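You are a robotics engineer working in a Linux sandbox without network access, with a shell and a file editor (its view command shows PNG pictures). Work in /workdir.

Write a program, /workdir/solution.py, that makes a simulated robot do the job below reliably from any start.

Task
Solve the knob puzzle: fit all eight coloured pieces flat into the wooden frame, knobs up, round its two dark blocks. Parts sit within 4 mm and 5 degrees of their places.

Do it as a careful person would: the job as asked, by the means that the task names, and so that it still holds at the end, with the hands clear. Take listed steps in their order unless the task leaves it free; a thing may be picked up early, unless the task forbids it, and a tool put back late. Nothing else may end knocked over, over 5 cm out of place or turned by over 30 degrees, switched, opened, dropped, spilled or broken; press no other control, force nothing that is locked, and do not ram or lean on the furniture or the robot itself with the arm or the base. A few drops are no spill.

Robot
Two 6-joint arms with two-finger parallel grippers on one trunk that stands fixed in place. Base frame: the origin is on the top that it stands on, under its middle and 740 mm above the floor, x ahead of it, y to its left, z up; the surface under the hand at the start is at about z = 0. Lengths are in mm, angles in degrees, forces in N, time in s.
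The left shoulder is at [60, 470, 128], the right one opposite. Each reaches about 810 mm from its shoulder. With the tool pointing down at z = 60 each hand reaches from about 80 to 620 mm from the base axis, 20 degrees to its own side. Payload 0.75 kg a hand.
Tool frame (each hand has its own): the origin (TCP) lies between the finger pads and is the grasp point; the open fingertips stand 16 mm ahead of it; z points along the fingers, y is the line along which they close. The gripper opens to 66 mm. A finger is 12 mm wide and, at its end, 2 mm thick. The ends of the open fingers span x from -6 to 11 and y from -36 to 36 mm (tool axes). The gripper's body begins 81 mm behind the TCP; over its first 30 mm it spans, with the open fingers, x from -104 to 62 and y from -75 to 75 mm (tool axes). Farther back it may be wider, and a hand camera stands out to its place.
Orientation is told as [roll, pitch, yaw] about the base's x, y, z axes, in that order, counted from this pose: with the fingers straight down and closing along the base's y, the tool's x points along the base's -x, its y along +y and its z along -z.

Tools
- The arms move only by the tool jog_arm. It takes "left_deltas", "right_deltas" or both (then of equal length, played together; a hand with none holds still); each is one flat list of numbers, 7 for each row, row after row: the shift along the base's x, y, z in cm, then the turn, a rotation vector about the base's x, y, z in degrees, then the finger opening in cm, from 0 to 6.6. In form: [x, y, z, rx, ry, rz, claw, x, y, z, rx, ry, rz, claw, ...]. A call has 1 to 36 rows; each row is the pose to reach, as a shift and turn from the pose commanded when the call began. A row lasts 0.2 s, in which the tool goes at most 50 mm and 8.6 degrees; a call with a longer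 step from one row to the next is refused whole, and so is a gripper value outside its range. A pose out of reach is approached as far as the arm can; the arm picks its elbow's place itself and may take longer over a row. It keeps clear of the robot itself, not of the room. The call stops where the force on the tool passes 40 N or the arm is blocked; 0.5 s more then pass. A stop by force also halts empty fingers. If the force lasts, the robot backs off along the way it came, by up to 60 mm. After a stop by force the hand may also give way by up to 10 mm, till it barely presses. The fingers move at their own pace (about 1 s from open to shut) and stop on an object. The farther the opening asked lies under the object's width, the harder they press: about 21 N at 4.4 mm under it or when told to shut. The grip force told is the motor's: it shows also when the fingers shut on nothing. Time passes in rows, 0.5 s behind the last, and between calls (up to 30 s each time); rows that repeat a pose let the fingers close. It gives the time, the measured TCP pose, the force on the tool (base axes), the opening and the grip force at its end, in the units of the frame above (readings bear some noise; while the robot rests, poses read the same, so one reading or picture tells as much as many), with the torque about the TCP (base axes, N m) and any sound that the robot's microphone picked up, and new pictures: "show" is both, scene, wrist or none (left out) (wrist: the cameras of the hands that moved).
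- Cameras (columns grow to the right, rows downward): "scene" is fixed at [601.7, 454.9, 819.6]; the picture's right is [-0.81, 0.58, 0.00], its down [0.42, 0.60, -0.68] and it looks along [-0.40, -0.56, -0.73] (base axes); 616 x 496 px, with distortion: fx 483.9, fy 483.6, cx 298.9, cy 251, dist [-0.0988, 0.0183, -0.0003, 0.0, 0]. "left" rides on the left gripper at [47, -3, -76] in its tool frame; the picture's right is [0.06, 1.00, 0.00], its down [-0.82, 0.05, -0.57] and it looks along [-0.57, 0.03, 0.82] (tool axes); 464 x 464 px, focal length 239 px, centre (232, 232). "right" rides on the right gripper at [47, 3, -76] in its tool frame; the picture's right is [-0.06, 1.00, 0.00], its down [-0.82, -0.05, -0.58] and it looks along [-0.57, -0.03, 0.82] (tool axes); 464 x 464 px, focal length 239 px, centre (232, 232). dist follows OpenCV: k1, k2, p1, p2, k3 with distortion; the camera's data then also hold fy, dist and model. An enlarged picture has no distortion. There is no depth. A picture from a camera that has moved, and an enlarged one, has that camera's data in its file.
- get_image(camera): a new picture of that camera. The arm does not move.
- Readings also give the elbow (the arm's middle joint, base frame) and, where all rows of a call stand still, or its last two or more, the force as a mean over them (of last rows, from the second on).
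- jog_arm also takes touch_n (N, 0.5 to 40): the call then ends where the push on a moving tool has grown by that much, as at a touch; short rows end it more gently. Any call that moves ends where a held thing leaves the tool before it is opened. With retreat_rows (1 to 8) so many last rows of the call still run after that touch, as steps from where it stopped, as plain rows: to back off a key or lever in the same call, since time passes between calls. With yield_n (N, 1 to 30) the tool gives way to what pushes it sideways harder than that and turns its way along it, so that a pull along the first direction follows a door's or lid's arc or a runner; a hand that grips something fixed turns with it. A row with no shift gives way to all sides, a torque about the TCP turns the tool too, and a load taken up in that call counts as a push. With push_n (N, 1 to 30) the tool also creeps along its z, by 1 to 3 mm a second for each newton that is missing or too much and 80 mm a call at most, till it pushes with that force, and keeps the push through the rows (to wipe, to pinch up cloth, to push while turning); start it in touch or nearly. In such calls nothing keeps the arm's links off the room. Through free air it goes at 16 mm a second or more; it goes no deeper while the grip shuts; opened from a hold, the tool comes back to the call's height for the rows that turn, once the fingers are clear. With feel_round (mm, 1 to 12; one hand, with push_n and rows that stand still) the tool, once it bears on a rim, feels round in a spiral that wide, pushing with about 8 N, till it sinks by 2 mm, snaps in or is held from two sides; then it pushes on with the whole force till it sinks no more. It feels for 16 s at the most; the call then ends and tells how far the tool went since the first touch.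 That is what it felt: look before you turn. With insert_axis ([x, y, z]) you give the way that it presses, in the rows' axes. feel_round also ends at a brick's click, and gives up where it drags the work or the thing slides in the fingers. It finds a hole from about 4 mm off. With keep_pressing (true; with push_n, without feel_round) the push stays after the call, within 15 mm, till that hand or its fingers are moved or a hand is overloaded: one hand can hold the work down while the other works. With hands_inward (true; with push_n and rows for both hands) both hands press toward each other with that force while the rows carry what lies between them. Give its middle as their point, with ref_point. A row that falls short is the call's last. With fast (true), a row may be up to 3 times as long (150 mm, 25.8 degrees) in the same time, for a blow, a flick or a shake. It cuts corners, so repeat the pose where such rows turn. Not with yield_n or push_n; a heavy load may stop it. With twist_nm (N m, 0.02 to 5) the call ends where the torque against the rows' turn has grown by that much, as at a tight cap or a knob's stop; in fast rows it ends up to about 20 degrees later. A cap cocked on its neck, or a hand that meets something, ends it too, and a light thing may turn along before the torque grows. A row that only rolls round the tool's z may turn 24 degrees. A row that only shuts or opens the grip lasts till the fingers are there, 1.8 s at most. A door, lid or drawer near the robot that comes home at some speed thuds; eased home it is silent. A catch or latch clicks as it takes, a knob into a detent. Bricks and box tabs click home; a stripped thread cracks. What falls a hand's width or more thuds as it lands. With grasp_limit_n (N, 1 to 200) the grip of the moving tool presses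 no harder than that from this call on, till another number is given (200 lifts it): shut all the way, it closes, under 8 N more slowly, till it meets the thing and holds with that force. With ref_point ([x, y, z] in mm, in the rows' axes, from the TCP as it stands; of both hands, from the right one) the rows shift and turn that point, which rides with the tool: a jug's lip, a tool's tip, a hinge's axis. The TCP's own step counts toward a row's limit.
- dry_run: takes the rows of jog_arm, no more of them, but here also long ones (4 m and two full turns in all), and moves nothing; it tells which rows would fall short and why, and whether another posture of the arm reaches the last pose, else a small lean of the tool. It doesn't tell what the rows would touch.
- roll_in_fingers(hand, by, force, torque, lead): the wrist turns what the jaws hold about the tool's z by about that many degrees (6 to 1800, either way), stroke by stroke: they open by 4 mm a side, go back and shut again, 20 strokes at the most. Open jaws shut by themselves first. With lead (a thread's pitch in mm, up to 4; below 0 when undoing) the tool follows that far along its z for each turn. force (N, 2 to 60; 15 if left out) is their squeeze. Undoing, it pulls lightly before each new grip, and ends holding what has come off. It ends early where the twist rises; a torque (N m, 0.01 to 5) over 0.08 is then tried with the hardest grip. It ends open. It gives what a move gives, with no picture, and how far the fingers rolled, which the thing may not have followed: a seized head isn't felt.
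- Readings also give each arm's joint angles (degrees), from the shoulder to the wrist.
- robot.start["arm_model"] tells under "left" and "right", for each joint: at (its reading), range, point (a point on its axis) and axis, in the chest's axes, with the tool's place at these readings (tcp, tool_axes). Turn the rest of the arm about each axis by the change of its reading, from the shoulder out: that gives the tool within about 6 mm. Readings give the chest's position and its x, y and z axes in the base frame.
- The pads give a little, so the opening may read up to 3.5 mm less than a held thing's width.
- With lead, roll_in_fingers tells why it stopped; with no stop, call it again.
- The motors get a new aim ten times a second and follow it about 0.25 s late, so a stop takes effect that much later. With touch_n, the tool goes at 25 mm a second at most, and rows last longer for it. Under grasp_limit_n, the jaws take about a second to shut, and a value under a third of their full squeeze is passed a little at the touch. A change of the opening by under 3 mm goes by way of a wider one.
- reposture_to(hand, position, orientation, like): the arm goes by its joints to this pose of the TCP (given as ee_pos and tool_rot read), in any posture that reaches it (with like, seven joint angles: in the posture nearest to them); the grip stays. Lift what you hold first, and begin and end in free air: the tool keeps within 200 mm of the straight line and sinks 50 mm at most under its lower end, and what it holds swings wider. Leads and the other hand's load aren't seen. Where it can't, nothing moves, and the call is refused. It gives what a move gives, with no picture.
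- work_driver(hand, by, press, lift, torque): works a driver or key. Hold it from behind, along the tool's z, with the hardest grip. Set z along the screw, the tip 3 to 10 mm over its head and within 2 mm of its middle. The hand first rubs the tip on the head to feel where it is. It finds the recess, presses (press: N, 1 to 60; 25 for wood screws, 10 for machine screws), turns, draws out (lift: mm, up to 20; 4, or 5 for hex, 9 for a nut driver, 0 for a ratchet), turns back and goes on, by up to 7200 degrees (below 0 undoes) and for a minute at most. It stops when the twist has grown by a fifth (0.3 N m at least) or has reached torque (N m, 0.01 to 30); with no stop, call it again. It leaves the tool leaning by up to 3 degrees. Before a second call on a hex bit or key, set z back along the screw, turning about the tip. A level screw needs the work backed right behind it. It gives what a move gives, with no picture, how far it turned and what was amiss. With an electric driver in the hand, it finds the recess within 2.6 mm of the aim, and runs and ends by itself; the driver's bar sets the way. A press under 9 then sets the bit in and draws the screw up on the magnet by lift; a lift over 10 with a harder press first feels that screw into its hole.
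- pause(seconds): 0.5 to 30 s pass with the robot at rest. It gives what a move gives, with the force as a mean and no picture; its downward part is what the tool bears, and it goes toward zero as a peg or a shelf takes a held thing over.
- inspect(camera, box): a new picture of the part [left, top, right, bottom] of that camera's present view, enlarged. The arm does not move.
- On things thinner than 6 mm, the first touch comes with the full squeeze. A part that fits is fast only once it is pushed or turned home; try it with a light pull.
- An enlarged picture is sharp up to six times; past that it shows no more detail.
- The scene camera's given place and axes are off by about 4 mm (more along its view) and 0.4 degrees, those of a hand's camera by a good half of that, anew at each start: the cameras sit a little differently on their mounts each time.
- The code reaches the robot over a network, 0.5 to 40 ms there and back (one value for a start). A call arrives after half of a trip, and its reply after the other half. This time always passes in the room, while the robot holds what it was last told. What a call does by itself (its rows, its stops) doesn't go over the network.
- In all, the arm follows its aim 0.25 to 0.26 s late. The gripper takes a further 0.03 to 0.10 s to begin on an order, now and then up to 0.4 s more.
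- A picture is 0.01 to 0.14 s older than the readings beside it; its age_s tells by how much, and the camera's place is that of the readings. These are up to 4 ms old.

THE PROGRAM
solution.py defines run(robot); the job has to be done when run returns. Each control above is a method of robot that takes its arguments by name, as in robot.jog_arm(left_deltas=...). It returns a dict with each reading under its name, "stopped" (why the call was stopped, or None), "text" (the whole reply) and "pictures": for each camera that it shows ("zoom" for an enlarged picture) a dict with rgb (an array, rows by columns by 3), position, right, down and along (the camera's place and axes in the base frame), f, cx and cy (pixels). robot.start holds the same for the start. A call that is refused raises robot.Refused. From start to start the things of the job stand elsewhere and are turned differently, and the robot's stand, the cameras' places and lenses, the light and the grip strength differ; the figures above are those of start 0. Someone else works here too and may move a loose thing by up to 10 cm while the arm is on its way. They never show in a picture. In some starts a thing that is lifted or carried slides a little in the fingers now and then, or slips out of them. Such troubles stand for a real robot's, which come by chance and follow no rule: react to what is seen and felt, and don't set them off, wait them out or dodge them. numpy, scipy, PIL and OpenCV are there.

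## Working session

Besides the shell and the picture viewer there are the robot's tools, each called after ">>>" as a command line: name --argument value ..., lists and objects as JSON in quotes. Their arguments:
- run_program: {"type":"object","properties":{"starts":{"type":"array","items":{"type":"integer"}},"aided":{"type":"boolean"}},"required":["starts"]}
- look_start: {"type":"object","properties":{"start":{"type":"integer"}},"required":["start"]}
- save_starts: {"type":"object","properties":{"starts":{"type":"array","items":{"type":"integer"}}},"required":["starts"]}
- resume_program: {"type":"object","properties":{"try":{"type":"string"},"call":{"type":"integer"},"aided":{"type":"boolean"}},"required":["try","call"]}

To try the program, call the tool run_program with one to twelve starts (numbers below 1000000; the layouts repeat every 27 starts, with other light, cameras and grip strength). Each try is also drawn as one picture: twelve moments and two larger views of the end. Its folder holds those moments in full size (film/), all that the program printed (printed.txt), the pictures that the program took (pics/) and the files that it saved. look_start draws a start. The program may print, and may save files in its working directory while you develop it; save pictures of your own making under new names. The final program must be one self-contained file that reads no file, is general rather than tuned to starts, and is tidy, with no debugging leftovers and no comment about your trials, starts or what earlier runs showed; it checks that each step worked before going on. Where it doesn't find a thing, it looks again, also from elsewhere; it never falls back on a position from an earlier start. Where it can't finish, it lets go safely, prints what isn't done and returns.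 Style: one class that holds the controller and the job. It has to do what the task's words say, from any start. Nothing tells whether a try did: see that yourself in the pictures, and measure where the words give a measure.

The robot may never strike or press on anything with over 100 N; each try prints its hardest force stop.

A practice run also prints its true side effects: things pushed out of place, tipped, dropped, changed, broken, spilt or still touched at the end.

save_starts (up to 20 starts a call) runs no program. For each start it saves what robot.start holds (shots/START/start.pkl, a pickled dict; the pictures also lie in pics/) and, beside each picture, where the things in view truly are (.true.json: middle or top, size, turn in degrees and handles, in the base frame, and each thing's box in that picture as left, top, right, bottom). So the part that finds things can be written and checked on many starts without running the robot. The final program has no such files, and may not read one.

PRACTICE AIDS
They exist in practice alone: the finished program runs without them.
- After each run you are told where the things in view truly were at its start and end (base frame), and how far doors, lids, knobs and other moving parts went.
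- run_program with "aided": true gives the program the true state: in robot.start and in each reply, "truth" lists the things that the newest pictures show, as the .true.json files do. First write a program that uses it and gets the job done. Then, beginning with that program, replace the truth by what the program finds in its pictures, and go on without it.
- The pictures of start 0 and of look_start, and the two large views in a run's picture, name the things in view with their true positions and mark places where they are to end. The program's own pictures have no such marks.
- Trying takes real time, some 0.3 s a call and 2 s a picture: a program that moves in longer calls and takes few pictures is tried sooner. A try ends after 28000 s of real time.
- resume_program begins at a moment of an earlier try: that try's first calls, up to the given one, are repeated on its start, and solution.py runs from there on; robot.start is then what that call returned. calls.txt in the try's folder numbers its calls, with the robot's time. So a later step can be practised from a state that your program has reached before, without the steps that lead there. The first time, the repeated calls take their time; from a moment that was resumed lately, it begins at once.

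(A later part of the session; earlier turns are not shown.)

```bash
cd /workdir && cat src/d_vision.py
```

```text
    # ------------------------------------------------------------------ pictures

    def view(self, camera, box=None):
        """A new picture, or an enlarged part, with the camera's pose and with the table's colour made grey."""
        if camera in self.arms:
            self.read(self.robot.pause(seconds=0.5))
        if box is None:
            picture = self.robot.get_image(camera=camera)["pictures"][camera]
        else:
            picture = self.robot.inspect(camera=camera, box=[int(edge) for edge in box])["pictures"]["zoom"]
        return self.as_view(camera, picture)

    def as_view(self, camera, picture):
        image = np.array(picture["rgb"], np.float32)
        view = SimpleNamespace(camera=camera, size=np.array(image.shape[1::-1]), arm=self.arms.get(camera),
                               focal=np.array([picture["f"], picture.get("fy", picture["f"])]),
                               centre=np.array([picture["cx"], picture["cy"]]) - 0.5)
        if picture.get("dist") is not None:
            lens = np.array([[view.focal[0], 0, view.centre[0]], [0, view.focal[1], view.centre[1]], [0, 0, 1]])
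            image = cv2.undistort(image, lens, np.array(picture["dist"], float))
        if view.arm:
            view.pose, view.opening = self.tool(camera) @ view.arm.mount, view.arm.opening
        else:
            view.pose = pose(picture["position"])
            view.pose[:3, :3] = Rotation.from_matrix(
                np.array([picture["right"], picture["down"], picture["along"]], float).T).as_matrix()
        view.image = image
        if camera not in self.table_colours:
            colours, seen = self.from_above(view, np.arange(100, 620, 5), np.arange(-560, 150, 5), 0)
            colours = colours[seen & (colours.min(2) > 0.65 * colours.max(2))]
            bright = colours.sum(1) > 0.55 * np.percentile(colours.sum(1), 80)
            self.table_colours[camera] = np.median(colours[bright], axis=0)
        view.image = image / self.table_colours[camera]
        return view

    def zoom(self, view, place, model):
        """An enlarged picture of a thing that lies at about this place in the view."""
        ring = [(*(model.middle + (model.radius + 14) * np.array([np.cos(a), np.sin(a)])), model.top)
                for a in np.arange(12) * np.pi / 6]
        pixels = self.project(view, apply(place, ring))
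        low = np.clip(pixels.min(0), 0, view.size - 40)
        return self.view(view.camera, [*low, *np.clip(pixels.max(0), low + 40, view.size)])

    @staticmethod
    def project(view, points):
        local = apply(inv(view.pose), points)
        return local[:, :2] / np.maximum(local[:, 2:], 1) * view.focal + view.centre

    @staticmethod
    def at_fingertips(view, pixels):
        """Where the rays through these pixels cross the plane of the fingertips, in tool axes."""
        mount = view.arm.mount
        rays = np.c_[(pixels - view.centre) / view.focal, np.ones(len(pixels))] @ mount[:3, :3].T
        return mount[:3, 3] + rays * (TIP_Z - mount[2, 3]) / np.maximum(rays[:, 2:], 0.05)

    def in_sight(self, view, pixels, border=0):
        """Which pixels lie in the picture and beside the fingers."""
        inside = (pixels >= border).all(1) & (pixels <= view.size - 1 - border).all(1)
        if view.arm:
            x, y, _ = self.at_fingertips(view, pixels).T
            aside = abs(y) - view.opening / 2
            inside &= (x > TIP_CORNER[0] + 3 - 0.28 * aside) | ((aside < -2) & (x > -150))
        return inside

    def from_above(self, view, xs, ys, height):
        """The picture laid onto a level grid, and which of the grid's points it shows."""
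        x, y = np.meshgrid(xs, ys)
        pixels = self.project(view, np.c_[x.ravel(), y.ravel(), np.full(x.size, height)])
        grid = pixels.astype(np.float32).reshape(*x.shape, 2)
        return cv2.remap(view.image, grid, None, cv2.INTER_LINEAR), self.in_sight(view, pixels).reshape(x.shape)

    @staticmethod
    def likeness(kind, colours):
        """How much these colours look like a surface of this kind, from 0 to 1."""
        hue, saturation, value = np.moveaxis(cv2.cvtColor(np.float32(colours), cv2.COLOR_RGB2HSV), 2, 0)
        red, green, blue = np.moveaxis(colours + 0.01, 2, 0)
        if kind == "white":
            return (ramp((0.25 - saturation) / 0.08) * ramp((red / blue - 1.075) / 0.05)
                    * ramp((red / green - 1) / 0.04) * ramp((value - 0.55) / 0.2))
        if kind == "block":
            return ramp(-np.log(value + 0.05))
        middle, spread, palest, deepest = TINTS[kind]
        return (ramp((spread - abs(wrap(hue - middle))) / (0.6 * spread)) * ramp((value - 0.17) / 0.1)
                * ramp((saturation - palest) / 0.14) * ramp((deepest - saturation) / 0.14))

    def find_mount(self, view):
        """Correct the hand camera's place by the corners of the open fingertips in its picture."""
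        arm, rays, corners = view.arm, [], []
        brightness = cv2.resize(view.image.max(2), None, fx=3, fy=3, interpolation=cv2.INTER_CUBIC)
        dark = cv2.morphologyEx(np.uint8(brightness < 0.48), cv2.MORPH_OPEN, np.ones((3, 3)))
        labels = cv2.connectedComponents(dark)[1]
        for side in (-1, 1):
            corner = np.array([TIP_CORNER[0], side * (view.opening / 2 + TIP_CORNER[1]), TIP_Z])
            u, v = 3 * self.project(view, apply(self.tool(view.camera), [corner + (-2, 8 * side, -21)]))[0]
            pixels = (np.argwhere((labels == labels[int(v), int(u)]) & (dark > 0))[:, ::-1] - 1) / 3
            points = self.at_fingertips(view, pixels)
            points = points[norm(points - corner, axis=1) < 14]
            if not len(points):
                return
            reach = points @ (1, -0.8 * side, 0)
            ray = points[reach > reach.max() - 0.2].mean(0) - arm.mount[:3, 3]
            rays.append(np.eye(3) - np.outer(ray, ray) / (ray @ ray))
            corners.append(rays[-1] @ corner)
        position, misfit = np.linalg.lstsq(np.vstack(rays), np.concatenate(corners), rcond=None)[:2]
        if misfit.sum() < 1 and norm(position - arm.mount[:3, 3]) < 8:
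            arm.mount[:3, 3], arm.mount_known = position, True
            view.pose = self.tool(view.camera) @ arm.mount

    def find_walls(self, view):
        """Find the walls ahead and to the right by the shaded line at their foot."""
        far = np.arange(560, 860, 2)
        for axis, xs, ys in ((0, far, np.arange(-560, 100, 4)), (1, np.arange(200, 600, 4), -far)):
            colours, seen = self.from_above(view, xs, ys, 0)
            shade = np.where(seen, np.log(colours.mean(2) + 0.01), np.nan)
            shade = shade.T if axis else shade
            dip = np.ma.masked_invalid((shade[:, :-12] + shade[:, 12:]) / 2 - shade[:, 6:-6])
            depth = np.ma.median(dip, axis=0).filled(0) * (dip.count(0) > 12)
            if depth.max() > 0.05:
                self.walls.setdefault(axis, far[6 + depth.argmax()])

    # ------------------------------------------------------------------ finding things

    def footprint(self, name, points):
        """The weight with which these points of a thing's own plane speak for it (1) or against it (below 0)."""
        def within(cells):
            return (abs(points[..., None, :] - np.reshape(cells, (-1, 2))).max(-1) < CELL / 2).any(-1)

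        if name != "frame":
            return np.float32(within(self.models[name].cells))
        filled = [cell + self.models[piece].slot[:2, 3] for piece in self.seated for cell in self.models[piece].cells]
        return np.float32((abs(points) < FRAME_OUTER).all(-1) - 3 * within(self.cells_of("block")) - within(filled))

    def search(self, view, name, around, radius, height=0.0, yaw_gap=25):
        """The three flat poses within the radius whose outline best matches the thing's colour in the view."""
        model, pitch = self.models[name], 3.0 if name == "frame" else 2.0
        own = np.arange(-model.radius - 16, model.radius + 16.1, pitch)
        span = np.arange(own[0] - radius, own[-1] + radius, pitch)
        colours, seen = self.from_above(view, around[0] + span, around[1] + span, height + model.top / 2)
        likeness = self.likeness(name, colours)
        seen &= (colours.max(2) > 0.42) | (likeness > 0.5) | (name == "frame")
        evidence = np.float32((2 * likeness - 1) * seen)
        eye = view.pose[:3, 3] - (*around[:2], height)
        grid, slant = np.stack(np.meshgrid(own, own), -1), eye[:2] / eye[2] * model.top / 2
        yaws, scores = np.arange(0, 360, 8), []
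        for yaw in yaws:
            axes = lying(0, 0, yaw)[:2, :2]
            weights = sum(self.footprint(name, (grid + side * slant) @ axes + model.middle) for side in (-1, 1))
            weights = np.clip(weights, -2, 1)
            weights -= 0.6 * (cv2.dilate(weights, np.ones((9, 9))) > 0) * (weights == 0)
            scores.append(cv2.matchTemplate(evidence, np.float32(weights / abs(weights).sum()), cv2.TM_CCORR))
        scores, best = np.array(scores), []
        while len(best) < 3 and scores.max() > 0.08:
            turn, row, column = np.unravel_index(scores.argmax(), scores.shape)
            middle = around[:2] + pitch * np.array([column, row]) - radius
            best.append(lying(*middle, yaws[turn], height) @ pose((*-model.middle, 0)))
            scores[abs(wrap(yaws - yaws[turn])) <= yaw_gap,
                   max(0, row - 25):row + 25, max(0, column - 25):column + 25] = -1
        return best

    @staticmethod
    def hidden(boxes, knob, place, eye, points, reach=0.995):
        """Which lines of sight from the eye to these points cut the boxes or the knob of a thing at this place."""
        back = inv(place)
        origin = apply(back, eye)
        rays = apply(back, points) - origin + 1e-9
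        times = (boxes[None] - origin) / rays[:, None, None]
        enter, leave = times.min(2).max(2), times.max(2).min(2)
        cut = ((enter < leave) & (enter < reach)).any(1)
        if knob:
            limits = np.sort((np.array([PIECE_TOP, KNOB_TOP]) - origin[2]) / rays[:, 2:], axis=1)
            time = np.clip(-(rays[:, :2] @ origin[:2]) / (rays[:, :2] ** 2).sum(1), *limits.T)
            cut |= (norm(origin[:2] + time[:, None] * rays[:, :2], axis=1) < KNOB_RADIUS + 1) & (time < reach)
        return cut

    def outline(self, view, name, place, others):
        """The visible outline of a thing, or of the frame with its pieces: kinds, points, normals, pixels per mm.

        The near sides of a piece mirror what stands by, so each point comes twice: on the whole body's outline
        and on its top's. Pieces that are sunk in the frame, among dark gaps, form kinds of their own.
        """
        parts = {name: place}
        if name == "frame":
            parts.update({piece: place @ seat for piece, seat in self.seated.items()})
        eye, found, things = view.pose[:3, 3], [], {**others, **parts}
        for part, where in parts.items():
            model, origin = self.models[part], apply(inv(where), eye)
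            sunk = model.knob and "frame" in things and all(
                abs(apply(inv(things["frame"]), where[:3, 3])) < (*FRAME_INNER, FRAME_TOP - 2))
            for kind, feet, normals, profile in model.edges:
                facing = ((origin[:2] - feet) * normals).sum(1, keepdims=True)
                bulge = (profile[:, 0] - facing) / (origin[2] - profile[:, 1])
                corners = (profile[first + bulge[:, first:].argmax(1)] for first in (0, int(model.knob)))
                pairs = np.stack([apply(where, np.c_[feet + normals * at[:, :1], at[:, 1]]) for at in corners], 1)
                points, outward = pairs[:, int(sunk)], normals @ where[:3, :2].T
                inside, outside = points - 1.2 * outward, points + (0.3 if model.knob else 3) * outward
                pixels = self.project(view, points)
                clear = (self.in_sight(view, pixels, 6)
                         & ~self.hidden(model.boxes, model.knob, where, eye, points + 1.2 * outward, 1 if sunk else 9)
                         & ~self.hidden(model.boxes[:0], model.knob, where, eye, inside))
                for other, there in things.items():
                    if other != part and clear.any():
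                        cut = self.hidden(self.models[other].boxes, other != "frame", there, eye,
                                          np.vstack([inside, outside]))
                        clear &= ~cut.reshape(2, -1).any(0)
                along = self.project(view, points + np.cross(where[:3, 2], outward)) - pixels
                across = along[:, ::-1] * (-1, 1) / (norm(along, axis=1, keepdims=True) + 1e-9)
                scale = ((self.project(view, points + outward) - pixels) * across).sum(1)
                columns = (np.full(len(points), "sunk " * sunk + kind), apply(inv(place), pairs),
                           across * np.sign(scale)[:, None], abs(scale))
                found.append([column[clear] for column in columns])
        return [np.concatenate(column) for column in zip(*found)]

    def find_edges(self, view, kind, pixels, normals, reach):
        """How far along their normals the edges lie from these pixels; infinitely far where there is none."""
        offsets = np.arange(-reach - 4, reach + 4.1, 0.5)
        colours = 0
        for aside in (-1.5, 0, 1.5):
            grid = (pixels + aside * normals[:, ::-1] * (-1, 1))[:, None] + offsets[:, None] * normals[:, None]
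            colours += cv2.remap(view.image, np.float32(grid), None, cv2.INTER_LINEAR,
                                 borderMode=cv2.BORDER_REPLICATE) / 3
        step = np.clip(np.arange(3, -3.1, -0.5), -1, 1)[None] / 5.5
        likeness, value = self.likeness(kind.split()[-1], colours), colours.max(2)
        if kind.startswith("sunk"):
            likeness *= ramp((value / ((likeness * value).max(1, keepdims=True) + 0.01) - 0.48) / 0.3)
        strength = cv2.filter2D(likeness, -1, step, borderType=cv2.BORDER_REPLICATE)
        if kind == "block":
            strength *= 2.5 * self.likeness("frame", np.roll(colours, -6, 1))
        rows = np.arange(len(pixels))
        index = 8 + (strength * np.exp(-0.35 * (offsets / reach) ** 2))[:, 8:-8].argmax(1)
        found = strength[rows, index] > 0.35
        if kind.startswith("sunk"):
            window = likeness[rows[:, None], index[:, None] + np.arange(-4, 5)]
            return np.where(found, offsets[index] + window.sum(1) / (window.max(1) + 1e-6) / 2 - 2.25, np.inf)
        for _ in range(2):
            window = colours[rows[:, None], index[:, None] + np.arange(-5, 6)]
            window -= window[:, -1:].copy()
            share = (window * window[:, :1]).sum((1, 2)) / ((window[:, 0] ** 2).sum(1) + 1e-6)
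            edge = offsets[index] + share / 2 - 2.75
            index = np.clip(index + np.clip(np.round(2 * (edge - offsets[index])), -2, 2).astype(int),
                            5, len(offsets) - 6)
        return np.where(found & (abs(edge - offsets[index]) < 1.5), edge, np.inf)

    @staticmethod
    def sensitivity(view, place, points, normals):
        """How these outline points move along their normals in the picture as the thing shifts and turns."""
        seen = inv(view.pose) @ place
        local = apply(seen, points)
        slope = np.c_[normals, -(normals * local[:, :2]).sum(1) / local[:, 2]] * view.focal[0] / local[:, 2:]
        slope = slope @ seen[:3, :3]
        return np.c_[slope, np.radians(np.cross(points, slope))]

    def match_edges(self, view, name, place, others, reach):
        """Pair a thing's outline with the view's edges that lie within reach of it."""
        kinds, pairs, normals, scale = self.outline(view, name, place, others)
        unit, twofold = np.median(np.r_[scale, 1]), norm(pairs[:, 0] - pairs[:, 1], axis=1) > 1
        pixels = self.project(view, apply(place, pairs.reshape(-1, 3))).reshape(-1, 2, 2)
        edges, slack = np.full((len(pairs), 2), np.inf), np.zeros(len(pairs))
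        for kind in set(kinds):
            slack[kinds == kind] = max(1, 0.4 * unit) * (1.7 if kind.startswith("sunk") else 1)
            for column, some in enumerate((kinds == kind, (kinds == kind) & twofold)):
                if some.any():
                    edges[some, column] = self.find_edges(view, kind, pixels[some, column], normals[some],
                                                          max(2, round(reach * unit)))
        choice = np.arange(len(pairs)), (abs(edges) + (0, 0.2 * unit)).argmin(1)
        found = np.isfinite(edges[choice])
        return SimpleNamespace(view=view, points=pairs[choice], normals=normals, found=found, slack=slack, unit=unit,
                               targets=pixels[choice] + np.where(found, edges[choice], 0)[:, None] * normals)

    def converge(self, views, name, place, guess, doubt, others, reaches):
        """Draw a thing's outline from this place onto the edges in the views, and rate the match."""
        prior = np.diag(1 / np.square(np.array(doubt, float)))
        for reach in reaches:
            matches = [self.match_edges(view, name, place, others, reach) for view in views]
            if sum(len(match.points) for match in matches) < 8:
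                return SimpleNamespace(place=guess, share=0.0, count=0, score=0.0, doubt=np.array(doubt))
            for width in reach / 2.0 ** np.arange(1, 6):
                drift = inv(guess) @ place
                system, pull, misfit = prior, -prior @ np.r_[drift[:3, 3], turn_of(drift)], []
                for match in matches:
                    pixels = self.project(match.view, apply(place, match.points))
                    misses = ((match.targets - pixels) * match.normals).sum(1)
                    slopes = self.sensitivity(match.view, place, match.points, match.normals)
                    spread = np.maximum(0.6 * match.slack, width * match.unit)
                    weights = match.found / (1 + (misses / spread) ** 2) ** 2 / (1.2 * match.slack) ** 2
                    system, pull = system + slopes.T @ (slopes * weights[:, None]), pull + slopes.T @ (weights * misses)
                    misfit = np.r_[misfit, np.where(match.found, abs(misses) / match.slack, 9)]
                change = np.linalg.solve(system, pull)
                place = place @ pose(change[:3], change[3:])
        share = (misfit < 1).mean()
        return SimpleNamespace(place=place, share=share, count=(misfit < 1).sum(),
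                               score=share * np.exp(-misfit ** 2).sum(), doubt=np.sqrt(np.diag(inv(system))))

    def fit(self, views, name, guess, doubt, others=None, reaches=(6, 4, 2.5, 1.5, 1)):
        """Fit a thing's outline to the views, from a guess with this doubt in each of its six axes."""
        fits = []
        for x, y in ((0, 0), (1, 0), (-1, 0), (0, 1), (0, -1)):
            start = guess @ pose(0.7 * reaches[0] * np.array([x, y, 0]))
            fits.append(self.converge(views, name, start, guess, doubt, others or {}, reaches))
            if fits[-1].share > 0.9:
                break
        return max(fits, key=lambda fit: fit.score)

    def refit(self, views, name, guess, doubt, others=None):
        """Fit a piece near a guess, or freely tilted and raised where that matches clearly better."""
        near = self.fit(views, name, guess, doubt, others)
        free = self.fit(views, name, guess, np.maximum(doubt, (6, 6, 8, 8, 8, 10)), others, (10, 6, 4, 2.5, 1.5, 1))
        return free if free.score > 1.3 * near.score + 3 else near

    def tilt_doubt(self, view):
        """By how much a view's tilt may be wrong: the wrist's readings err more as the tool leans."""
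        if not view.arm:
            return 0.4
        return view.arm.tilt_doubt + (180 - tilt_of(self.tool(view.camera))) / 15

    def locate(self, view, name, around, radius, heights=(0,), others=None):
        """The best fit of a thing that lies within the radius of a point, or None."""
        guesses = [guess for height in heights for guess in self.search(view, name, around, radius, height)]
        if name in self.places:
            guesses.append(levelled(self.places[name]))
        tilt, fit = self.tilt_doubt(view), self.fit if name == "frame" else self.refit
        fits = [fit([view], name, guess, (20, 20, 8 if view.arm else 1, tilt, tilt, 10), others) for guess in guesses]
        best = max(fits, key=lambda fit: fit.score, default=None)
        return best if best and best.share > 0.55 and best.count > (80 if name == "frame" else 25) else None
```

```bash
cd /workdir && cat src/e_plan.py
```

```text
    # ------------------------------------------------------------------ planning

    def middle_of(self, name):
        return apply(self.places[name], (*self.models[name].middle, 0))

    def on_frame(self, name):
        """Whether a loose piece may lie on the frame or in it."""
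        local = apply(inv(self.places["frame"]), self.middle_of(name))
        return (abs(local[:2]) < np.add(FRAME_OUTER, 20)).all()

    def wall(self, axis):
        """How far the room surely extends ahead (axis 0) or to the right (axis 1)."""
        return max(self.walls.get(axis, 0) - 20, self.extent[axis])

    def clearance(self, hand, tool):
        """The least distance from the arm to the walls, the robot's fixed parts, the things and the next workplace."""
        points, joints = apply(tool, HAND_POINTS), self.joints_for(hand, tool)
        x, y, z = points.T
        gaps = [self.wall(0) - x, self.wall(1) + y, np.hypot(x + 10, y) - np.where(z < 110, 55, 30),
                norm(points[:, :2] - SHOULDERS[hand][:2], axis=1) - 50, z - np.where(y > 60, 35, 12),
                np.maximum(400 - x, self.extent[2] + 120 - y)]
        for name in self.places:
            aside = norm(points[:, :2] - self.middle_of(name)[:2], axis=1) - self.models[name].radius
            gaps.append(np.maximum(aside, z - (40 if name == "frame" else KNOB_TOP)))
        upper_arm = apply(pose(SHOULDERS[hand], (0, 0, joints[0])) @ pose(turn=(0, joints[1], 0)), UPPER_ARM_POINTS)
        return min(np.min(gaps), self.wall(1) + 5 + upper_arm[:, 1].min())

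    def strain(self, hand, tool):
        """How awkward a pose is for an arm: 0 is at ease, infinite is out of bounds."""
        joints = self.joints_for(hand, tool)
        span = norm(tool[:3, 3] - HAND_LENGTH * tool[:3, 2] - SHOULDERS[hand])
        room = min((joints - JOINT_LOW).min(), (JOINT_HIGH - joints).min())
        if span > 599 or room < 0:
            return np.inf
        clear = self.clearance(hand, tool)
        if clear < 5:
            return np.inf
        return max(0, span - 555) / 25 + max(0, 10 - room) / 12 + max(0, 40 - clear) / 15

    def reachable(self, hand, tools):
        """Whether the robot itself finds a path through these poses free."""
        picked = tools[::-1][::len(tools) // 30 + 1][::-1]
        rows = self.rows(hand, [self.forward(hand, self.joints_for(hand, tool)) for tool in picked])
        return "fall short" not in self.robot.dry_run(**{hand + "_deltas": rows})["text"]

    def routes(self, hand, start, goal, step):
        """Paths between two raised poses: straight, round the shoulder, or turning where there is room."""
        yield self.leg(hand, start, goal, step)
        yield self.leg(hand, start, goal, step, arc=True)
        for x, y in ((360, 200), (280, 250), (400, 330)):
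            hub = np.array([x, -y if hand == "right" else y - 120, max(start[2, 3], goal[2, 3])])
            stops = [start, self.swung(hand, start, hub), self.swung(hand, goal, hub), goal]
            yield [tool for a, b in zip(stops, stops[1:]) for tool in self.leg(hand, a, b, step)]

    def swung(self, hand, place, position):
        """The pose moved to a position and turned along with the arm's direction."""
        turn = self.heading(hand, position) - self.heading(hand, place[:3, 3])
        return pose(position, (0, 0, turn)) @ pose(-place[:3, 3]) @ place

    def travel(self, hand, goal):
        """Go to a raised pose by the easiest free route."""
        arm, start = self.arms[hand], self.tool(hand)
        options = []
        for path in self.routes(hand, start, goal, 28 if arm.held else 40):
            joints = np.array([self.joints_for(hand, tool) for tool in path])
            outside = np.maximum(JOINT_LOW - joints, joints - JOINT_HIGH).max()
            cramped = 40 - min(self.clearance(hand, tool) for tool in path)
            cost = max(0, cramped) + 10 * max(0, outside - 3) + len(path) / 10
            options.append((cost, path, joints))
        for _, path, joints in sorted(options, key=lambda option: option[0]):
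            if self.reachable(hand, path):
                return self.follow(hand, joints)
        raise RuntimeError(f"the {hand} hand has no free route")

    @staticmethod
    def grasp_pose(yaw, lean):
        """The tool's pose on a piece: pads on the knob, fingertips just above the piece's top."""
        height = PIECE_TOP + 4 + 7 * np.cos(np.radians(lean)) + 5 * abs(np.sin(np.radians(lean)))
        return pose((0, 0, height), (0, 0, yaw)) @ pose(turn=(0, lean, 0)) @ TOOL_DOWN @ pose((-PAD_X, 0, 7 - TIP_Z))

    def blur(self, name, grasp):
        """How loosely the hand camera would see a piece against its slot when it is held with this grasp."""
        arm, slot = self.arms["right"], self.models[name].slot
        others = {"frame": np.eye(4), name: raised(slot, HOVER), **self.seated}
        view = SimpleNamespace(arm=arm, opening=2 * KNOB_RADIUS, pose=others[name] @ grasp @ arm.mount,
                               size=np.array([464, 464]), focal=np.full(2, 240.0), centre=np.full(2, 232.0))
        variance = 0
        for thing, origin in (("frame", slot[:3, 3]), (name, np.zeros(3))):
            _, pairs, normals, _ = self.outline(view, thing, others[thing], others)
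            slopes = self.sensitivity(view, others[thing] @ pose(origin), pairs[:, 0] - origin, normals)
            spread = np.diag(inv(slopes.T @ slopes + np.diag([0.2, 0.2, 0.5, 4, 4, 0.5])))
            variance += spread @ (1, 1, 0, 0, 0, 0.5)
        return np.sqrt(variance)

    @staticmethod
    def lookout(tool):
        return tool @ pose((0, 0, -75))

    def effort(self, hand, place, grasp):
        """How awkward it is to take or leave a piece at this place with this grasp."""
        tool, worst = place @ grasp, 0
        for stop in (tool, raised(tool, CARRY_HEIGHT), self.lookout(tool)):
            if np.isfinite(worst):
                worst = max(worst, self.strain(hand, stop))
        return 2 * worst

    def dislike(self, name, hand, yaw, lean):
        """The cost of a grasp for its lean, and for being like one that has failed."""
        failures = sum(other[:2] == (name, hand) and abs(wrap(other[2] - yaw)) < 40 for other in self.setbacks)
        return abs(lean) / (16 if lean > 0 else 10) + 1.5 * failures

    def insertions(self, name):
        """The grasps with which the right hand can put a piece into its slot, easiest first: cost, yaw, lean."""
        slot = self.places["frame"] @ self.models[name].slot
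        options = sorted((self.effort("right", slot, self.grasp_pose(yaw, lean))
                          + 1.5 * self.dislike(name, "right", yaw, lean), yaw, lean)
                         for yaw, lean in itertools.product(GRASP_YAWS, GRASP_LEANS))
        if np.isinf(options[0][0]):
            raise RuntimeError(f"the {name} piece's slot is out of reach")
        return sorted((cost + min(6.0, 3 * self.blur(name, self.grasp_pose(yaw, lean))), yaw, lean)
                      for cost, yaw, lean in options if cost < options[0][0] + 7)

    def plan_grasp(self, name):
        """The best hand and grasp for a piece, and whether the piece can then go straight into the frame."""
        place, insertions = self.places[name], self.insertions(name)
        options = [(cost, "right", yaw, lean, True) for cost, yaw, lean in insertions]
        options += [(insertions[0][0] + (5 if hand == "right" else 6) + self.dislike(name, hand, yaw, lean),
                     hand, yaw, lean, False)
                    for hand, yaw, lean in itertools.product(self.arms, GRASP_YAWS, GRASP_LEANS)]
        options = sorted((cost + self.effort(hand, place, self.grasp_pose(yaw, lean)), hand, yaw, lean, direct)
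                         for cost, hand, yaw, lean, direct in options)
        for cost, hand, yaw, lean, direct in options[:25]:
            grasp = self.grasp_pose(yaw, lean)
            self.park("left" if hand == "right" else "right")
            route = self.leg(hand, self.tool(hand), self.lookout(place @ grasp), 60, arc=True)
            if np.isfinite(cost) and self.reachable(hand, route + [place @ grasp]):
                return SimpleNamespace(hand=hand, yaw=yaw, grasp=grasp, direct=direct, cost=cost)
        raise RuntimeError(f"the {name} piece is out of reach")

    def free_spot(self, hand):
        """A place on the bare table for the held piece, from which the right hand best takes it to its slot."""
        arm, model = self.arms[hand], self.models[self.arms[hand].held]
        now, spots = self.held_at(hand), []
        for x, y in itertools.product(range(130, int(self.wall(0)) - 60, 20),
                                      range(int(min(40, self.extent[2])), 60 - int(self.wall(1)), -20)):
            middle, out = np.array([x, y, 0.0]), norm((x, y) - SHOULDERS["right"][:2])
            gap = min(norm(middle - self.middle_of(other)) - self.models[other].radius for other in self.places)
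            if gap > model.radius + 12 and out > 180:
                spot = levelled(self.swung(hand, now, middle))
                cost = (max(0, 100 - gap) / 25 + max(0, out - 500, 280 - out) / 25 + norm(middle - now[:3, 3]) / 300
                        + max(0, x + 170 - self.wall(0), 170 - y - self.wall(1)) / 25)
                spots.append((cost + min(12, self.effort(hand, spot @ pose((*-model.middle, 0)), inv(arm.grip))),
                              cost, spot))
        insertions, options = self.insertions(arm.held)[:12], []
        for _, cost, spot in sorted(spots, key=lambda option: option[0])[:12]:
            for turn in range(-180, 180, 20):
                place = spot @ lying(0, 0, turn) @ pose((*-model.middle, 0))
                total = cost + abs(turn) / 200 + self.effort(hand, place, inv(arm.grip))
                if np.isfinite(total):
                    onward = min(more + self.effort("right", place, self.grasp_pose(yaw, lean))
                                 for more, yaw, lean in insertions)
                    options.append((total + min(onward, insertions[0][0] + 7), place))
        if not options:
            raise RuntimeError("there is no free spot on the table")
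        return min(options, key=lambda option: option[0])[1]
```

```bash
cd /workdir && cat src/f_job.py
```

```text
    # ------------------------------------------------------------------ looking round

    def remember(self, name, place):
        """Note where a thing lies; the free part of the table is at least that large."""
        self.places[name] = place
        (x, y, _), margin = self.middle_of(name), 90 if name == "frame" else 40
        self.extent = np.maximum(self.extent, (x + margin, margin - y, y))

    def rise(self, hand):
        """Back a hand out of the things on the table."""
        tool = self.tool(hand)
        if tool[2, 3] < TRAVEL_HEIGHT - 20:
            self.move(hand, tool @ pose((0, 0, (tool[2, 3] - TRAVEL_HEIGHT) / -tool[2, 2])), 20)

    def park(self, hand):
        """Raise a hand and take it out of the way."""
        if not self.arms[hand].parked:
            self.rise(hand)
            self.travel(hand, self.upright(hand, PARKING[hand]))
            self.anchor(hand)
            self.arms[hand].parked = True

    def upright(self, hand, position):
        """The tool pointing down at this position, with the wrist unturned."""
        return pose(position, (0, 0, self.heading(hand, np.array(position)))) @ TOOL_DOWN

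    def hand_view(self, hand):
        view = self.view(hand)
        if not view.arm.mount_known and view.opening > 60:
            self.find_mount(view)
        return view

    def scan(self, view, names):
        """Look for these things all over a view, and return those that were not found."""
        missing = []
        for name in names:
            for guess in self.search(view, name, np.array([360.0, -240.0]), 420, yaw_gap=180):
                middle = apply(guess, (*self.models[name].middle, 0))
                fit = self.locate(self.zoom(view, guess, self.models[name]), name, middle, 30)
                if fit:
                    self.remember(name, levelled(fit.place))
                    break
            else:
                missing.append(name)
        return missing

    def search_table(self, names):
        """Look for these things from several places, with the hand cameras and past the moved arms."""
        for hand, x, y in LOOKOUTS:
            goal = self.upright(hand, (x, y, 250))
            if names and np.isfinite(self.strain(hand, goal)):
                self.park("left" if hand == "right" else "right")
                self.rise(hand)
                self.set_claw(hand, WIDE)
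                self.travel(hand, goal)
                names = self.scan(self.hand_view(hand), self.scan(self.view("scene"), names))

    def unseated(self):
        return [name for name in PIECES if name not in self.seated]

    def survey(self):
        """Find the frame and the loose pieces afresh, with the arms out of the way."""
        for hand in self.arms:
            self.park(hand)
        view = self.view("scene")
        self.find_walls(view)
        self.places = {}
        if "frame" in self.scan(view, ["frame"] + self.unseated()):
            self.search_table(["frame"])
        if "frame" not in self.places:
            raise RuntimeError("the frame is not to be seen")

    def in_frame(self, but=None):
        """The poses of the frame and of the pieces seated in it."""
        frame = self.places["frame"]
        return {"frame": frame, **{name: frame @ seat for name, seat in self.seated.items() if name != but}}

    def level_on(self, view, frame):
        """Correct the right wrist's readings so that the frame lies level, and note where the frame then is."""
        arm, seen = self.arms["right"], inv(view.pose) @ frame
        arm.lean += apply(lying(0, 0, -self.heading("right", self.tool("right")[:3, 3])),
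                          turn_of(levelled(frame) @ inv(frame)))
        view.pose = self.tool("right") @ arm.mount
        self.places["frame"] = view.pose @ seen

    def frame_view(self):
        """An enlarged view of the frame from the right hand, which also corrects that wrist's readings."""
        arm, frame, view = self.arms["right"], self.places["frame"], self.hand_view("right")
        fit = self.locate(view, "frame", frame[:2, 3], 130)
        if not fit or norm((fit.place - frame)[:2, 3]) > 40:
            raise RuntimeError("the frame is not where it was")
        view = self.zoom(view, fit.place, self.models["frame"])
        fit = self.fit([view], "frame", fit.place, (5, 5, 5, 2, 2, 2), reaches=(3, 2, 1))
        spin = wrap(yaw_of(frame) - yaw_of(fit.place))
        if arm.tilt_doubt > 1 and abs(spin) < 10:
            arm.spin -= spin
        arm.tilt_doubt = 0.6
        self.level_on(view, fit.place)
        return view

    def overview(self):
        """Measure the frame and the pieces in it from two places above it."""
        self.park("left")
        self.rise("right")
        self.set_claw("right", WIDE)
        now, options = yaw_of(self.tool("right") @ TOOL_DOWN), []
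        for turn, lean in itertools.product(range(-180, 180, 20), (0, 12, -12, 24, -24)):
            middle = lying(*self.places["frame"][:2, 3], now + turn) @ pose(turn=(0, lean, 0)) @ TOOL_DOWN
            stops = [middle @ pose(offset) for offset in OVERLOOKS]
            options.append((abs(lean) / 10 + abs(turn) / 200 + max(self.strain("right", stop) for stop in stops), stops))
        views, from_frame = [], []
        for stop in min(options, key=lambda option: option[0])[1]:
            self.travel("right", stop)
            views.append(self.frame_view())
            from_frame.append(inv(self.places["frame"]) @ views[-1].pose)
        for view, camera in zip(views, from_frame):
            view.pose = self.places["frame"] @ camera
        self.audit(views)

    def out_of_slot(self, name, place):
        """How far the cells of a piece at this place lie beside their slot, and above it, at the most."""
        cells = np.c_[self.models[name].cells, np.zeros(5)]
        offsets = apply(inv(self.places["frame"] @ self.models[name].slot) @ place, cells) - cells
        return norm(offsets[:, :2], axis=1).max(), offsets[:, 2].max()

    def seat_of(self, views, name):
        """A piece's pose in the frame if the views show it flat in its slot, else None."""
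        frame, others = self.places["frame"], self.in_frame(but=name)
        flat = self.fit(views, name, frame @ self.models[name].slot, (2, 2, 0.05, 0.05, 0.05, 2), others, (3, 2, 1))
        free = self.fit(views, name, flat.place, (4, 4, 6, 6, 6, 3), others, (4, 3, 2, 1))
        lifted = self.out_of_slot(name, free.place)[1] > 3.5 and free.score > 1.2 * flat.score
        if flat.share > 0.55 and self.out_of_slot(name, flat.place)[0] < 3.2 and not lifted:
            return inv(frame) @ flat.place
        return None

    def audit(self, views):
        """Tell from views of the frame which pieces are seated, and where others lie on it."""
        doubtful = [name for name in PIECES if name not in self.places or self.on_frame(name)]
        seats = {name: self.seat_of(views, name) for name in doubtful}
        self.seated = {name: seat for name, seat in seats.items() if seat is not None}
        self.places = {name: place for name, place in self.places.items() if name not in doubtful}
        for view, name in itertools.product(views, doubtful):
            if name not in self.seated and name not in self.places:
                fit = self.locate(view, name, self.places["frame"][:2, 3], 110, (FRAME_FLOOR, 22), self.in_frame())
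                if fit:
                    self.remember(name, fit.place)

    # ------------------------------------------------------------------ handling a piece

    def pick(self, name, plan):
        """Grip a piece by its knob and lift it. False if it lay elsewhere than planned."""
        hand, arm = plan.hand, self.arms[plan.hand]
        planned, middle = self.places[name], self.middle_of(name)
        heights, others = ((0, FRAME_FLOOR, 22), self.in_frame()) if self.on_frame(name) else ((0,), None)
        self.rise(hand)
        self.set_claw(hand, WIDE)
        self.travel(hand, self.lookout(planned @ plan.grasp))
        fit = self.locate(self.hand_view(hand), name, middle, 120, heights, others)
        if not fit:
            raise RuntimeError(f"the {name} piece is not where it was")
        self.remember(name, fit.place)
        change = inv(planned) @ fit.place
        if norm(change[:2, 3]) > 35 or abs(yaw_of(change)) > 20 or np.isinf(self.effort(hand, fit.place, plan.grasp)):
            return False
        arm.claw = NARROW
        for gap in (32, 14):
            goal = fit.place @ plan.grasp @ pose((0, 0, -gap))
            self.move(hand, goal)
            self.settle(hand, goal, (0, 0, 0), 2.0)
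            view = self.view(hand, HAND_ZOOM)
            tilt = self.tilt_doubt(view)
            guess, tilt = (levelled(fit.place), tilt) if tilt_of(fit.place) < 2.5 + tilt else (fit.place, 5)
            fit = self.refit([view], name, guess, (8, 8, 5, tilt, tilt, 5), others)
            if fit.share < 0.5:
                raise RuntimeError(f"the {name} piece was lost from sight")
            self.remember(name, fit.place)
        self.move(hand, fit.place @ plan.grasp)
        self.settle(hand, fit.place @ plan.grasp, (0, 0, 0), 1.2)
        self.set_claw(hand, SHUT)
        arm.held, arm.grip = name, inv(self.tool(hand)) @ self.places.pop(name)
        arm.origin = raised(levelled(fit.place), CARRY_HEIGHT) @ plan.grasp
        self.check_grip(hand, self.view(hand, HAND_ZOOM), others)
        self.move(hand, raised(self.tool(hand), 20), 8)
        self.move(hand, arm.origin, 15)
        return True

    def holds(self, hand):
        return self.arms[hand].held and 6 < self.arms[hand].opening < 16

    def held_at(self, hand):
        return self.tool(hand) @ self.arms[hand].grip

    def check_grip(self, hand, view, others=None):
        """Measure how the held piece sits in the fingers."""
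        arm = self.arms[hand]
        if not self.holds(hand):
            raise RuntimeError(f"the {arm.held} piece's knob is not between the fingers")
        fit = self.refit([view], arm.held, self.held_at(hand), (2, 2, 0.7, 0.7, 0.7, 3), others)
        if fit.share < 0.5:
            raise RuntimeError(f"the {arm.held} piece is not seen in the fingers")
        arm.grip = inv(self.tool(hand)) @ fit.place

    def lower(self, hand, place, start, end):
        """Lower the held piece in short steps from one height over a place to another, or until it rests."""
        arm = self.arms[hand]
        point = apply(arm.grip, (*self.models[arm.held].middle, 0))
        for aim in np.linspace(start, end, int((start - end) / 2.8) + 2)[1:]:
            self.trim(hand, raised(place, aim) @ inv(arm.grip), point, learn=False)
            if apply(self.tool(hand), point)[2] - place[2, 3] > aim + 4:
                return

    def release(self, hand):
        """Stop pressing, open the fingers and draw them back from the knob."""
        arm = self.arms[hand]
        self.follow(hand, [arm.joints], learn=False)
        self.set_claw(hand, NARROW)
        arm.held = None
        self.move(hand, self.tool(hand) @ pose((0, 0, -30)))

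    def put_down(self, hand):
        """Set the held piece on a free spot of the table."""
        arm, spot = self.arms[hand], self.free_spot(hand)
        self.travel(hand, raised(spot, CARRY_HEIGHT) @ inv(arm.grip))
        self.check_grip(hand, self.view(hand, HAND_ZOOM))
        self.move(hand, raised(spot, 14) @ inv(arm.grip))
        self.lower(hand, spot, 14, -20)
        self.remember(arm.held, levelled(self.held_at(hand)))
        self.release(hand)

    def sight(self, name, first=False):
        """Look at the held piece and at the frame below it. Return the slot's pose."""
        view = self.view("right")
        self.check_grip("right", view, self.in_frame())
        tilt = self.tilt_doubt(view)
        doubt, reaches = (((8, 8, 5, tilt, tilt, 3), (9, 6, 4, 2.5, 1.5, 1)) if first
                          else ((3, 3, 1.5, 0.3, 0.3, 1), (4, 2.5, 1.5, 1)))
        fit = self.fit([view], "frame", levelled(self.places["frame"]), doubt, {name: self.held_at("right")}, reaches)
        if fit.share < 0.55 or fit.doubt[:2].max() > 1:
            raise RuntimeError("the frame is not where it was")
        self.level_on(view, fit.place)
        return self.places["frame"] @ self.models[name].slot

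    def line_up(self, slot, height, tolerance):
        """Bring the held piece to this height over its slot."""
        arm = self.arms["right"]
        goal = raised(slot, height) @ inv(arm.grip)
        if np.isinf(self.strain("right", goal)):
            raise RuntimeError(f"the {arm.held} piece has slid too far in the fingers")
        self.move("right", goal, 8)
        self.settle("right", goal, apply(arm.grip, (*self.models[arm.held].middle, 0)), tolerance)

    def insert(self, name):
        """Carry the held piece over its slot, line it up by sight, lower it, and let go once it is seen to be in."""
        arm = self.arms["right"]
        self.travel("right", raised(self.places["frame"] @ self.models[name].slot, APPROACH) @ inv(arm.grip))
        self.line_up(self.sight(name, first=True), APPROACH - 8, 1.2)
        self.line_up(self.sight(name), HOVER + 5, 1.0)
        for _ in range(3):
            slot = self.sight(name)
            self.line_up(slot, HOVER, 0.5)
            self.lower("right", slot, HOVER, -1.5)
            slot = self.sight(name)
            if self.out_of_slot(name, self.held_at("right"))[1] < 5:
                self.release("right")
                self.seated[name] = self.models[name].slot
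                return
            self.move("right", raised(self.tool("right"), HOVER + 5 - (self.held_at("right") - slot)[2, 3]), 8, learn=False)
        raise RuntimeError(f"the {name} piece does not go in")

    def handle(self, name):
        """Bring a piece into its slot, by way of a free spot on the table where one grasp will not do."""
        for _ in range(6):
            self.setbacks.append((name, None, 0))
            plan = self.plan_grasp(name)
            self.setbacks[-1] = (name, plan.hand, plan.yaw)
            if self.pick(name, plan):
                if plan.direct and tilt_of(self.arms[plan.hand].grip @ plan.grasp) < 8:
                    return self.insert(name)
                self.put_down(plan.hand)
            self.setbacks.pop()
        self.setbacks.append((name, plan.hand, plan.yaw))

    # ------------------------------------------------------------------ the job

    def urgency(self, name):
        """Pieces on the frame come first, awkward and far ones last."""
        far = norm(self.middle_of(name) - SHOULDERS["right"]) > 580
        above = 3 + self.middle_of(name)[2] / 100 if self.on_frame(name) else 0
        return above - 0.5 * far - sum(setback[0] == name for setback in self.setbacks)

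    def advance(self):
        """Check the frame, then seat one more piece. True once all of them are seen to be seated."""
        self.overview()
        if not self.unseated():
            return True
        self.search_table([name for name in self.unseated() if name not in self.places])
        loose = [name for name in PIECES if name in self.places]
        if not loose:
            raise RuntimeError("a piece is not to be seen")
        self.handle(max(loose, key=self.urgency))
        return False

    def let_go(self, hand):
        """Empty a hand where it is, setting down what it holds."""
        arm = self.arms[hand]
        if self.holds(hand):
            place = levelled(self.held_at(hand))
            self.lower(hand, place, 0, -20 - place[2, 3])
        if arm.held or arm.claw == SHUT:
            self.release(hand)

    def recover(self):
        """After a failed step, put a held piece back on the table and look at everything anew."""
        for hand, arm in self.arms.items():
            origin, arm.origin = arm.origin, None
            if self.holds(hand) and origin is not None:
                self.move(hand, raised(self.tool(hand), max(0, (origin - self.tool(hand))[2, 3] + 10)))
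                self.travel(hand, origin)
                self.scan(self.view("scene"), list(self.places))
                self.put_down(hand)
            self.let_go(hand)
        self.survey()

    def solve(self):
        """Seat the pieces one by one, starting over from a fresh look whenever a step fails."""
        failures, fresh, done = (RuntimeError, ValueError, self.robot.Refused), False, False
        for _ in range(ROUNDS):
            try:
                if not fresh:
                    self.recover()
                fresh, done = True, self.advance()
            except failures as failure:
                print(f"Looking again, since {failure}.")
                fresh = False
            if done:
                break
        for hand, step in itertools.product(self.arms, (self.let_go, self.park)):
            try:
                step(hand)
            except failures as failure:
                print(f"Not done: clearing the {hand} hand, since {failure}.")
        if done:
            print("All eight pieces are seated.")
        else:
            print("Not done: " + (", ".join(f"seating {name}" for name in self.unseated()) or "the last check") + ".")


def run(robot):
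    KnobPuzzle(robot).solve()
```

```bash
cd /workdir && cat dev.py sab.py off.py ed.py t11.py build.sh
```

```text
import pickle,traceback,copy,os,sys,time
import main
from main import *
from vis import knob_of
np.set_printoptions(suppress=True,linewidth=200,precision=1)
def short(T): return f'[{T[0,3]:.1f} {T[1,3]:.1f} {T[2,3]:.1f} y{yaw_of(T):.1f} t{tilt_of(T):.1f}]'
def fs(f): return f'{short(f.place)} sh{f.share:.2f} n{f.count} sc{f.score:.0f}' if f else 'None'
class Spy:
    def __init__(s,r): s.r=r; s.start=r.start; s.n=0; s.truth={}; s.t=0; s.note(r.start); s.last=None
    def note(s,x):
        for t in x.get('truth',[]) or []:
            if 'puzzle' in t['name']: s.truth[t['name'].split()[0].replace('wooden','frame')]=dict(t,n=s.n)
        s.t=x.get('t',s.t)
    def __getattr__(s,k):
        f=getattr(s.r,k)
        if not callable(f) or isinstance(f,type): return f
        def g(**kw):
            x=f(**kw); s.n+=1; s.note(x)
            if k=='jog_arm':
                s.last=x
                extra=[l for l in x['text'].split('\n') if l and not l.startswith(('t:','left_','right_','chest','truth')) and 'joints allow' not in l]
                if extra: OUT(f'{s.n:4d} SAYS',' | '.join(extra)[:250])
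            if k=='dry_run' and 'fall short' in x['text']: OUT(f'   dry: {x["text"][:200]}')
            return x
        return g
LOG=open('dev.txt','w')
def OUT(*a): print(*a,file=LOG,flush=True)
class Dev(KnobPuzzle):
    keep=[]; trail=[]
    def P(s,*a): OUT(f'{s.robot.n:4d}',*a)
    def tr(s,name):
        t=s.robot.truth.get(name)
        return f"TRUE{np.array(knob_of(t))} z{t['foot_top_z'][0]:.0f} t{t['tilt']}"+('' if t['n']>=s.robot.n-1 else ' old') if t else ''
    def as_view(s,camera,picture):
        v=super().as_view(camera,picture); v.rgb=picture['rgb']; v.n=s.robot.n; return v
    def fit(s,views,name,guess,doubt,others=None,*a,**k):
        f=super().fit(views,name,guess,doubt,others,*a,**k); view=views[-1]
        fr=sys._getframe(1); caller=fr.f_code.co_name
        if caller=='refit': caller=fr.f_back.f_back.f_code.co_name
        s.trail.append(f)
        if caller in('sight','frame_view'): s.P('    fit',caller,fs(f),np.round(f.doubt[:3],2).tolist())
        vs=[{**{a:b for a,b in v.__dict__.items() if a!='image'},'arm':copy.copy(v.arm)} for v in views]
        s.keep.append(dict(view=vs[-1],views=vs,name=name,guess=guess,doubt=doubt,others=others,fit=f,caller=caller,tb=s.table_colours[view.camera],seated=dict(s.seated),truth=s.robot.truth.get(name),frame=s.places.get('frame')))
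        return f
    def refit(s,view,name,*a,**k):
        f=super().refit(view,name,*a,**k); c=sys._getframe(1).f_code.co_name; n,fr=s.trail[-2:]
        if c in('pick','check_grip'): s.P('   ',c,name,fs(f),'FREE' if f is fr else 'near',f'{fr.score/(n.score+1e-9):.2f} t{tilt_of(fr.place):.1f}',s.tr(name))
        return f
    def seat_of(s,view,name):
        r=super().seat_of(view,name); fl,fr=s.trail[-2:]; S=inv(s.places['frame']@s.models[name].slot)
        s.P('    seat' if r is not None else '    UNSEATED',name,fs(SimpleNamespace(**{**fl.__dict__,'place':S@fl.place})),f'aside{s.out_of_slot(name,fl.place)[0]:.1f} free',short(S@fr.place),f'up{s.out_of_slot(name,fr.place)[1]:.1f} {fr.score/(fl.score+1e-9):.2f}',s.tr(name)); return r
    def sight(s,name,*a,**k):
        r=super().sight(name,*a,**k); d=inv(r)@s.held_at('right')
        if sys._getframe(1).f_locals.get('_') is not None: s.P('  SIGHT',short(d),'aside %.1f up %.1f'%s.out_of_slot(name,s.held_at('right')),s.tr(name))
        return r
    def locate(s,view,name,*a,**k):
        f=super().locate(view,name,*a,**k); s.P('  locate',view.camera,name,fs(f),s.tr(name)); return f
    def plan_grasp(s,name,*a,**k):
        t=time.process_time(); p=super().plan_grasp(name,*a,**k); s.P('PLAN',name,p.hand,p.yaw,f'lean {turn_of(pose(turn=(0,0,-p.yaw))@p.grasp@TOOL_DOWN)[1]:.0f}',p.direct,f'{p.cost:.1f} cpu{time.process_time()-t:.0f}'); return p
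    def free_spot(s,hand):
        t=time.process_time(); p=super().free_spot(hand); s.P('SPOT',short(p),f'cpu{time.process_time()-t:.0f}'); return p
    def overview(s,*a,**k):
        super().overview(*a,**k); ar=s.arms['right']; s.P('OVERVIEW',short(s.places['frame']),ar.lean,round(ar.spin,1),ar.mount[:3,3],{a:int(b) for a,b in s.walls.items()},'seated',len(s.seated),'bias',np.round(ar.bias,2).tolist(),'drag',ar.drag)
    def settle(s,hand,goal,point,tol):
        n=s.robot.n; super().settle(hand,goal,point,tol)
        if tol<.9 or s.robot.n-n>4: s.P('    settle',tol,s.robot.n-n,s.error(hand,goal,point))
    def lower(s,hand,place,*a):
        s.lowering=place; s.steps=[]
        try: super().lower(hand,place,*a)
        finally: s.lowering=None
        s.P('  LOWER',s.arms[hand].held,*s.steps)
    def trim(s,hand,goal,*a,**k):
        super().trim(hand,goal,*a,**k)
        if getattr(s,'lowering',None) is not None:
            d=inv(s.lowering)@s.tool(hand)@s.arms[hand].grip; s.steps.append(f"({d[0,3]:.1f} {d[1,3]:.1f} {d[2,3]:.1f} F{s.robot.last[hand+'_ft_force'][2]:.0f})")
    def advance(s):
        try: return super().advance()
        except Exception as e: s.P('TROUBLE',repr(e)); isinstance(e,RuntimeError) or OUT(traceback.format_exc()); raise
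    def recover(s):
        try: return super().recover()
        except Exception as e: s.P('TROUBLE in recover',repr(e)); isinstance(e,RuntimeError) or OUT(traceback.format_exc()); raise
def run(robot,cls=Dev):
    k=cls(Spy(robot))
    try: k.solve()
    except Exception: OUT(traceback.format_exc()); print(traceback.format_exc()[-400:])
    print('seated',len(k.seated),'calls',k.robot.n)
    pickle.dump(k.keep,open('fits.pkl','wb'))
from dev import *
import dev,random
class Sab(Dev):
    done=set()
    def insert(s,name):
        if name in s.done or len(s.done)>=6 or not s.seated: return super().insert(name)
        s.done.add(name); rng=random.Random(str(s.robot.start['right_ee_pos'])+name); arm=s.arms['right']
        mode=('small','mid','drop','small','mid','big')[len(s.done)-1]; a=rng.uniform(0,6.28)
        s.travel("right", raised(s.places["frame"] @ s.models[name].slot, APPROACH) @ inv(arm.grip))
        if mode=='drop':
            s.P('SABOTAGE drop',name); s.move('right',pose((15*np.cos(a),15*np.sin(a),0))@s.tool('right')); s.set_claw('right',2.0); s.set_claw('right',SHUT); return super().insert(name)
        s.line_up(s.sight(name, first=True), APPROACH - 8, 1.2); s.line_up(s.sight(name), HOVER + 5, 1.0)
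        r={'small':2.2,'mid':4,'big':8}[mode]; off=lying(r*np.cos(a),r*np.sin(a),rng.uniform(-1,1)*r)
        slot=s.sight(name)@off; s.line_up(slot,HOVER,.5); s.lower('right',slot,HOVER,-1.5); sl=s.sight(name)
        s.P('SABOTAGE',mode,name,short(off),'aside %.1f up %.1f'%s.out_of_slot(name,s.held_at('right')),s.tr(name))
        s.release('right'); s.seated[name]=s.models[name].slot
def run(robot): dev.run(robot,Sab)
import pickle,copy
from main import *
from mont import mont
np.set_printoptions(suppress=True,linewidth=200,precision=2)
def short(T): return f'[{T[0,3]:.1f} {T[1,3]:.1f} {T[2,3]:.1f} y{yaw_of(T):.1f} t{tilt_of(T):.1f}]'
START=pickle.load(open('shots/0/start.pkl','rb'))
def new(): return KnobPuzzle(SimpleNamespace(start=START))
def load(run):
    K=pickle.load(open(f'runs/{run}/fits.pkl','rb')); V={}
    for k in K:
        vs=k.get('views',[k['view']]); k['views']=[]
        for v in vs:
            if v['n'] not in V: V[v['n']]=np.float32(v['rgb'])/k['tb']
            k['views'].append(SimpleNamespace(**v,image=V[v['n']]))
        k['view']=k['views'][-1]; k['n']=k['view'].n
    return K
def residuals(p,view,name,place,others,reach=1.5):
    kinds,pairs,normals,scale=p.outline(view,name,place,others or {})
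    E=np.zeros((len(kinds),2))
    for kind in set(kinds):
        s=kinds==kind
        for c in (0,1): E[s,c]=p.find_edges(view,kind,p.project(view,apply(place,pairs[s,c])),normals[s],max(2,round(reach*np.median(scale))))
    c=abs(E).argmin(1); r=np.arange(len(c)); e=E[r,c]; f=np.isfinite(e); points=pairs[r,c]
    return kinds,points,p.project(view,apply(place,points)),normals,scale,np.where(f,e,0),f
def draw(p,view,items,others,k=2,gain=1.3):
    im=cv2.resize(np.uint8(np.clip(view.rgb*gain,0,255)),None,fx=k,fy=k,interpolation=cv2.INTER_CUBIC)
    for name,place in items.items():
        kinds,points,pixels,normals,scale,e,f=residuals(p,view,name,place,others)
        for (u,v),ee,ff in zip(pixels,e,f):
            cv2.circle(im,(int((u+.5)*k*16-8),int((v+.5)*k*16-8)),20,(0,255,0) if ff and abs(ee)<1 else (255,0,255) if ff else (0,255,255),-1,cv2.LINE_AA,4)
    return im
def sub(f,*pairs):
    s=open(f).read()
    for a,b in pairs:
        assert s.count(a)==1,(f,a,s.count(a))
        s=s.replace(a,b)
    open(f,'w').write(s)
def between(f,a,b,new):
    s=open(f).read(); i=s.index(a); j=s.index(b,i) if b else len(s)
    open(f,'w').write(s[:i]+new+s[j:])
from off import *
import json,glob,sys,time
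from vis import knob_of
def T(s):
    d={}
    for f in glob.glob(f'shots/{s}/pics/*.true.json'):
        j=json.load(open(f)); j=j if isinstance(j,list) else j.get('things',j)
        for t in j:
            if 'puzzle' in t['name']: d[t['name'].split()[0].replace('wooden','frame')]=t
    return d
class K(KnobPuzzle):
    def reachable(s,*a): return True
    def park(s,h): pass
for s in map(int,sys.argv[1:]):
    st=pickle.load(open(f'shots/{s}/start.pkl','rb')); p=K(SimpleNamespace(start=st))
    p.find_walls(p.as_view('scene',st['pictures']['scene']))
    for n,t in T(s).items(): p.remember(n,lying(*knob_of(t)))
    out=[]; t0=time.time()
    while len(p.places)>1:
        n=max([n for n in PIECES if n in p.places],key=p.urgency); o=n+':'
        try:
          for i in range(4):
            pl=p.plan_grasp(n); lean=turn_of(pose(turn=(0,0,-pl.yaw))@pl.grasp@TOOL_DOWN)[1]
            o+=f"{pl.hand[0]}{lean:.0f}/{pl.cost:.0f}"; place=p.places.pop(n)
            if pl.direct: break
            a=p.arms[pl.hand]; a.held=n; a.grip=inv(pl.grasp); a.joints=p.joints_for(pl.hand,raised(place@pl.grasp,56))
            p.remember(n,p.free_spot(pl.hand)); o+='>'
        except RuntimeError as e: o+='FAIL '+str(e); p.places.pop(n,None)
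        p.seated[n]=p.models[n].slot; out.append(o)
    print(s,int(p.wall(0)),int(p.wall(1)),*out,f'{time.time()-t0:.0f}s',flush=True)
cd /workdir && cat src/a_head.py src/b_models.py src/c_arm.py src/d_vision.py src/e_plan.py src/f_job.py > main.py && python3 -c "import main"
```

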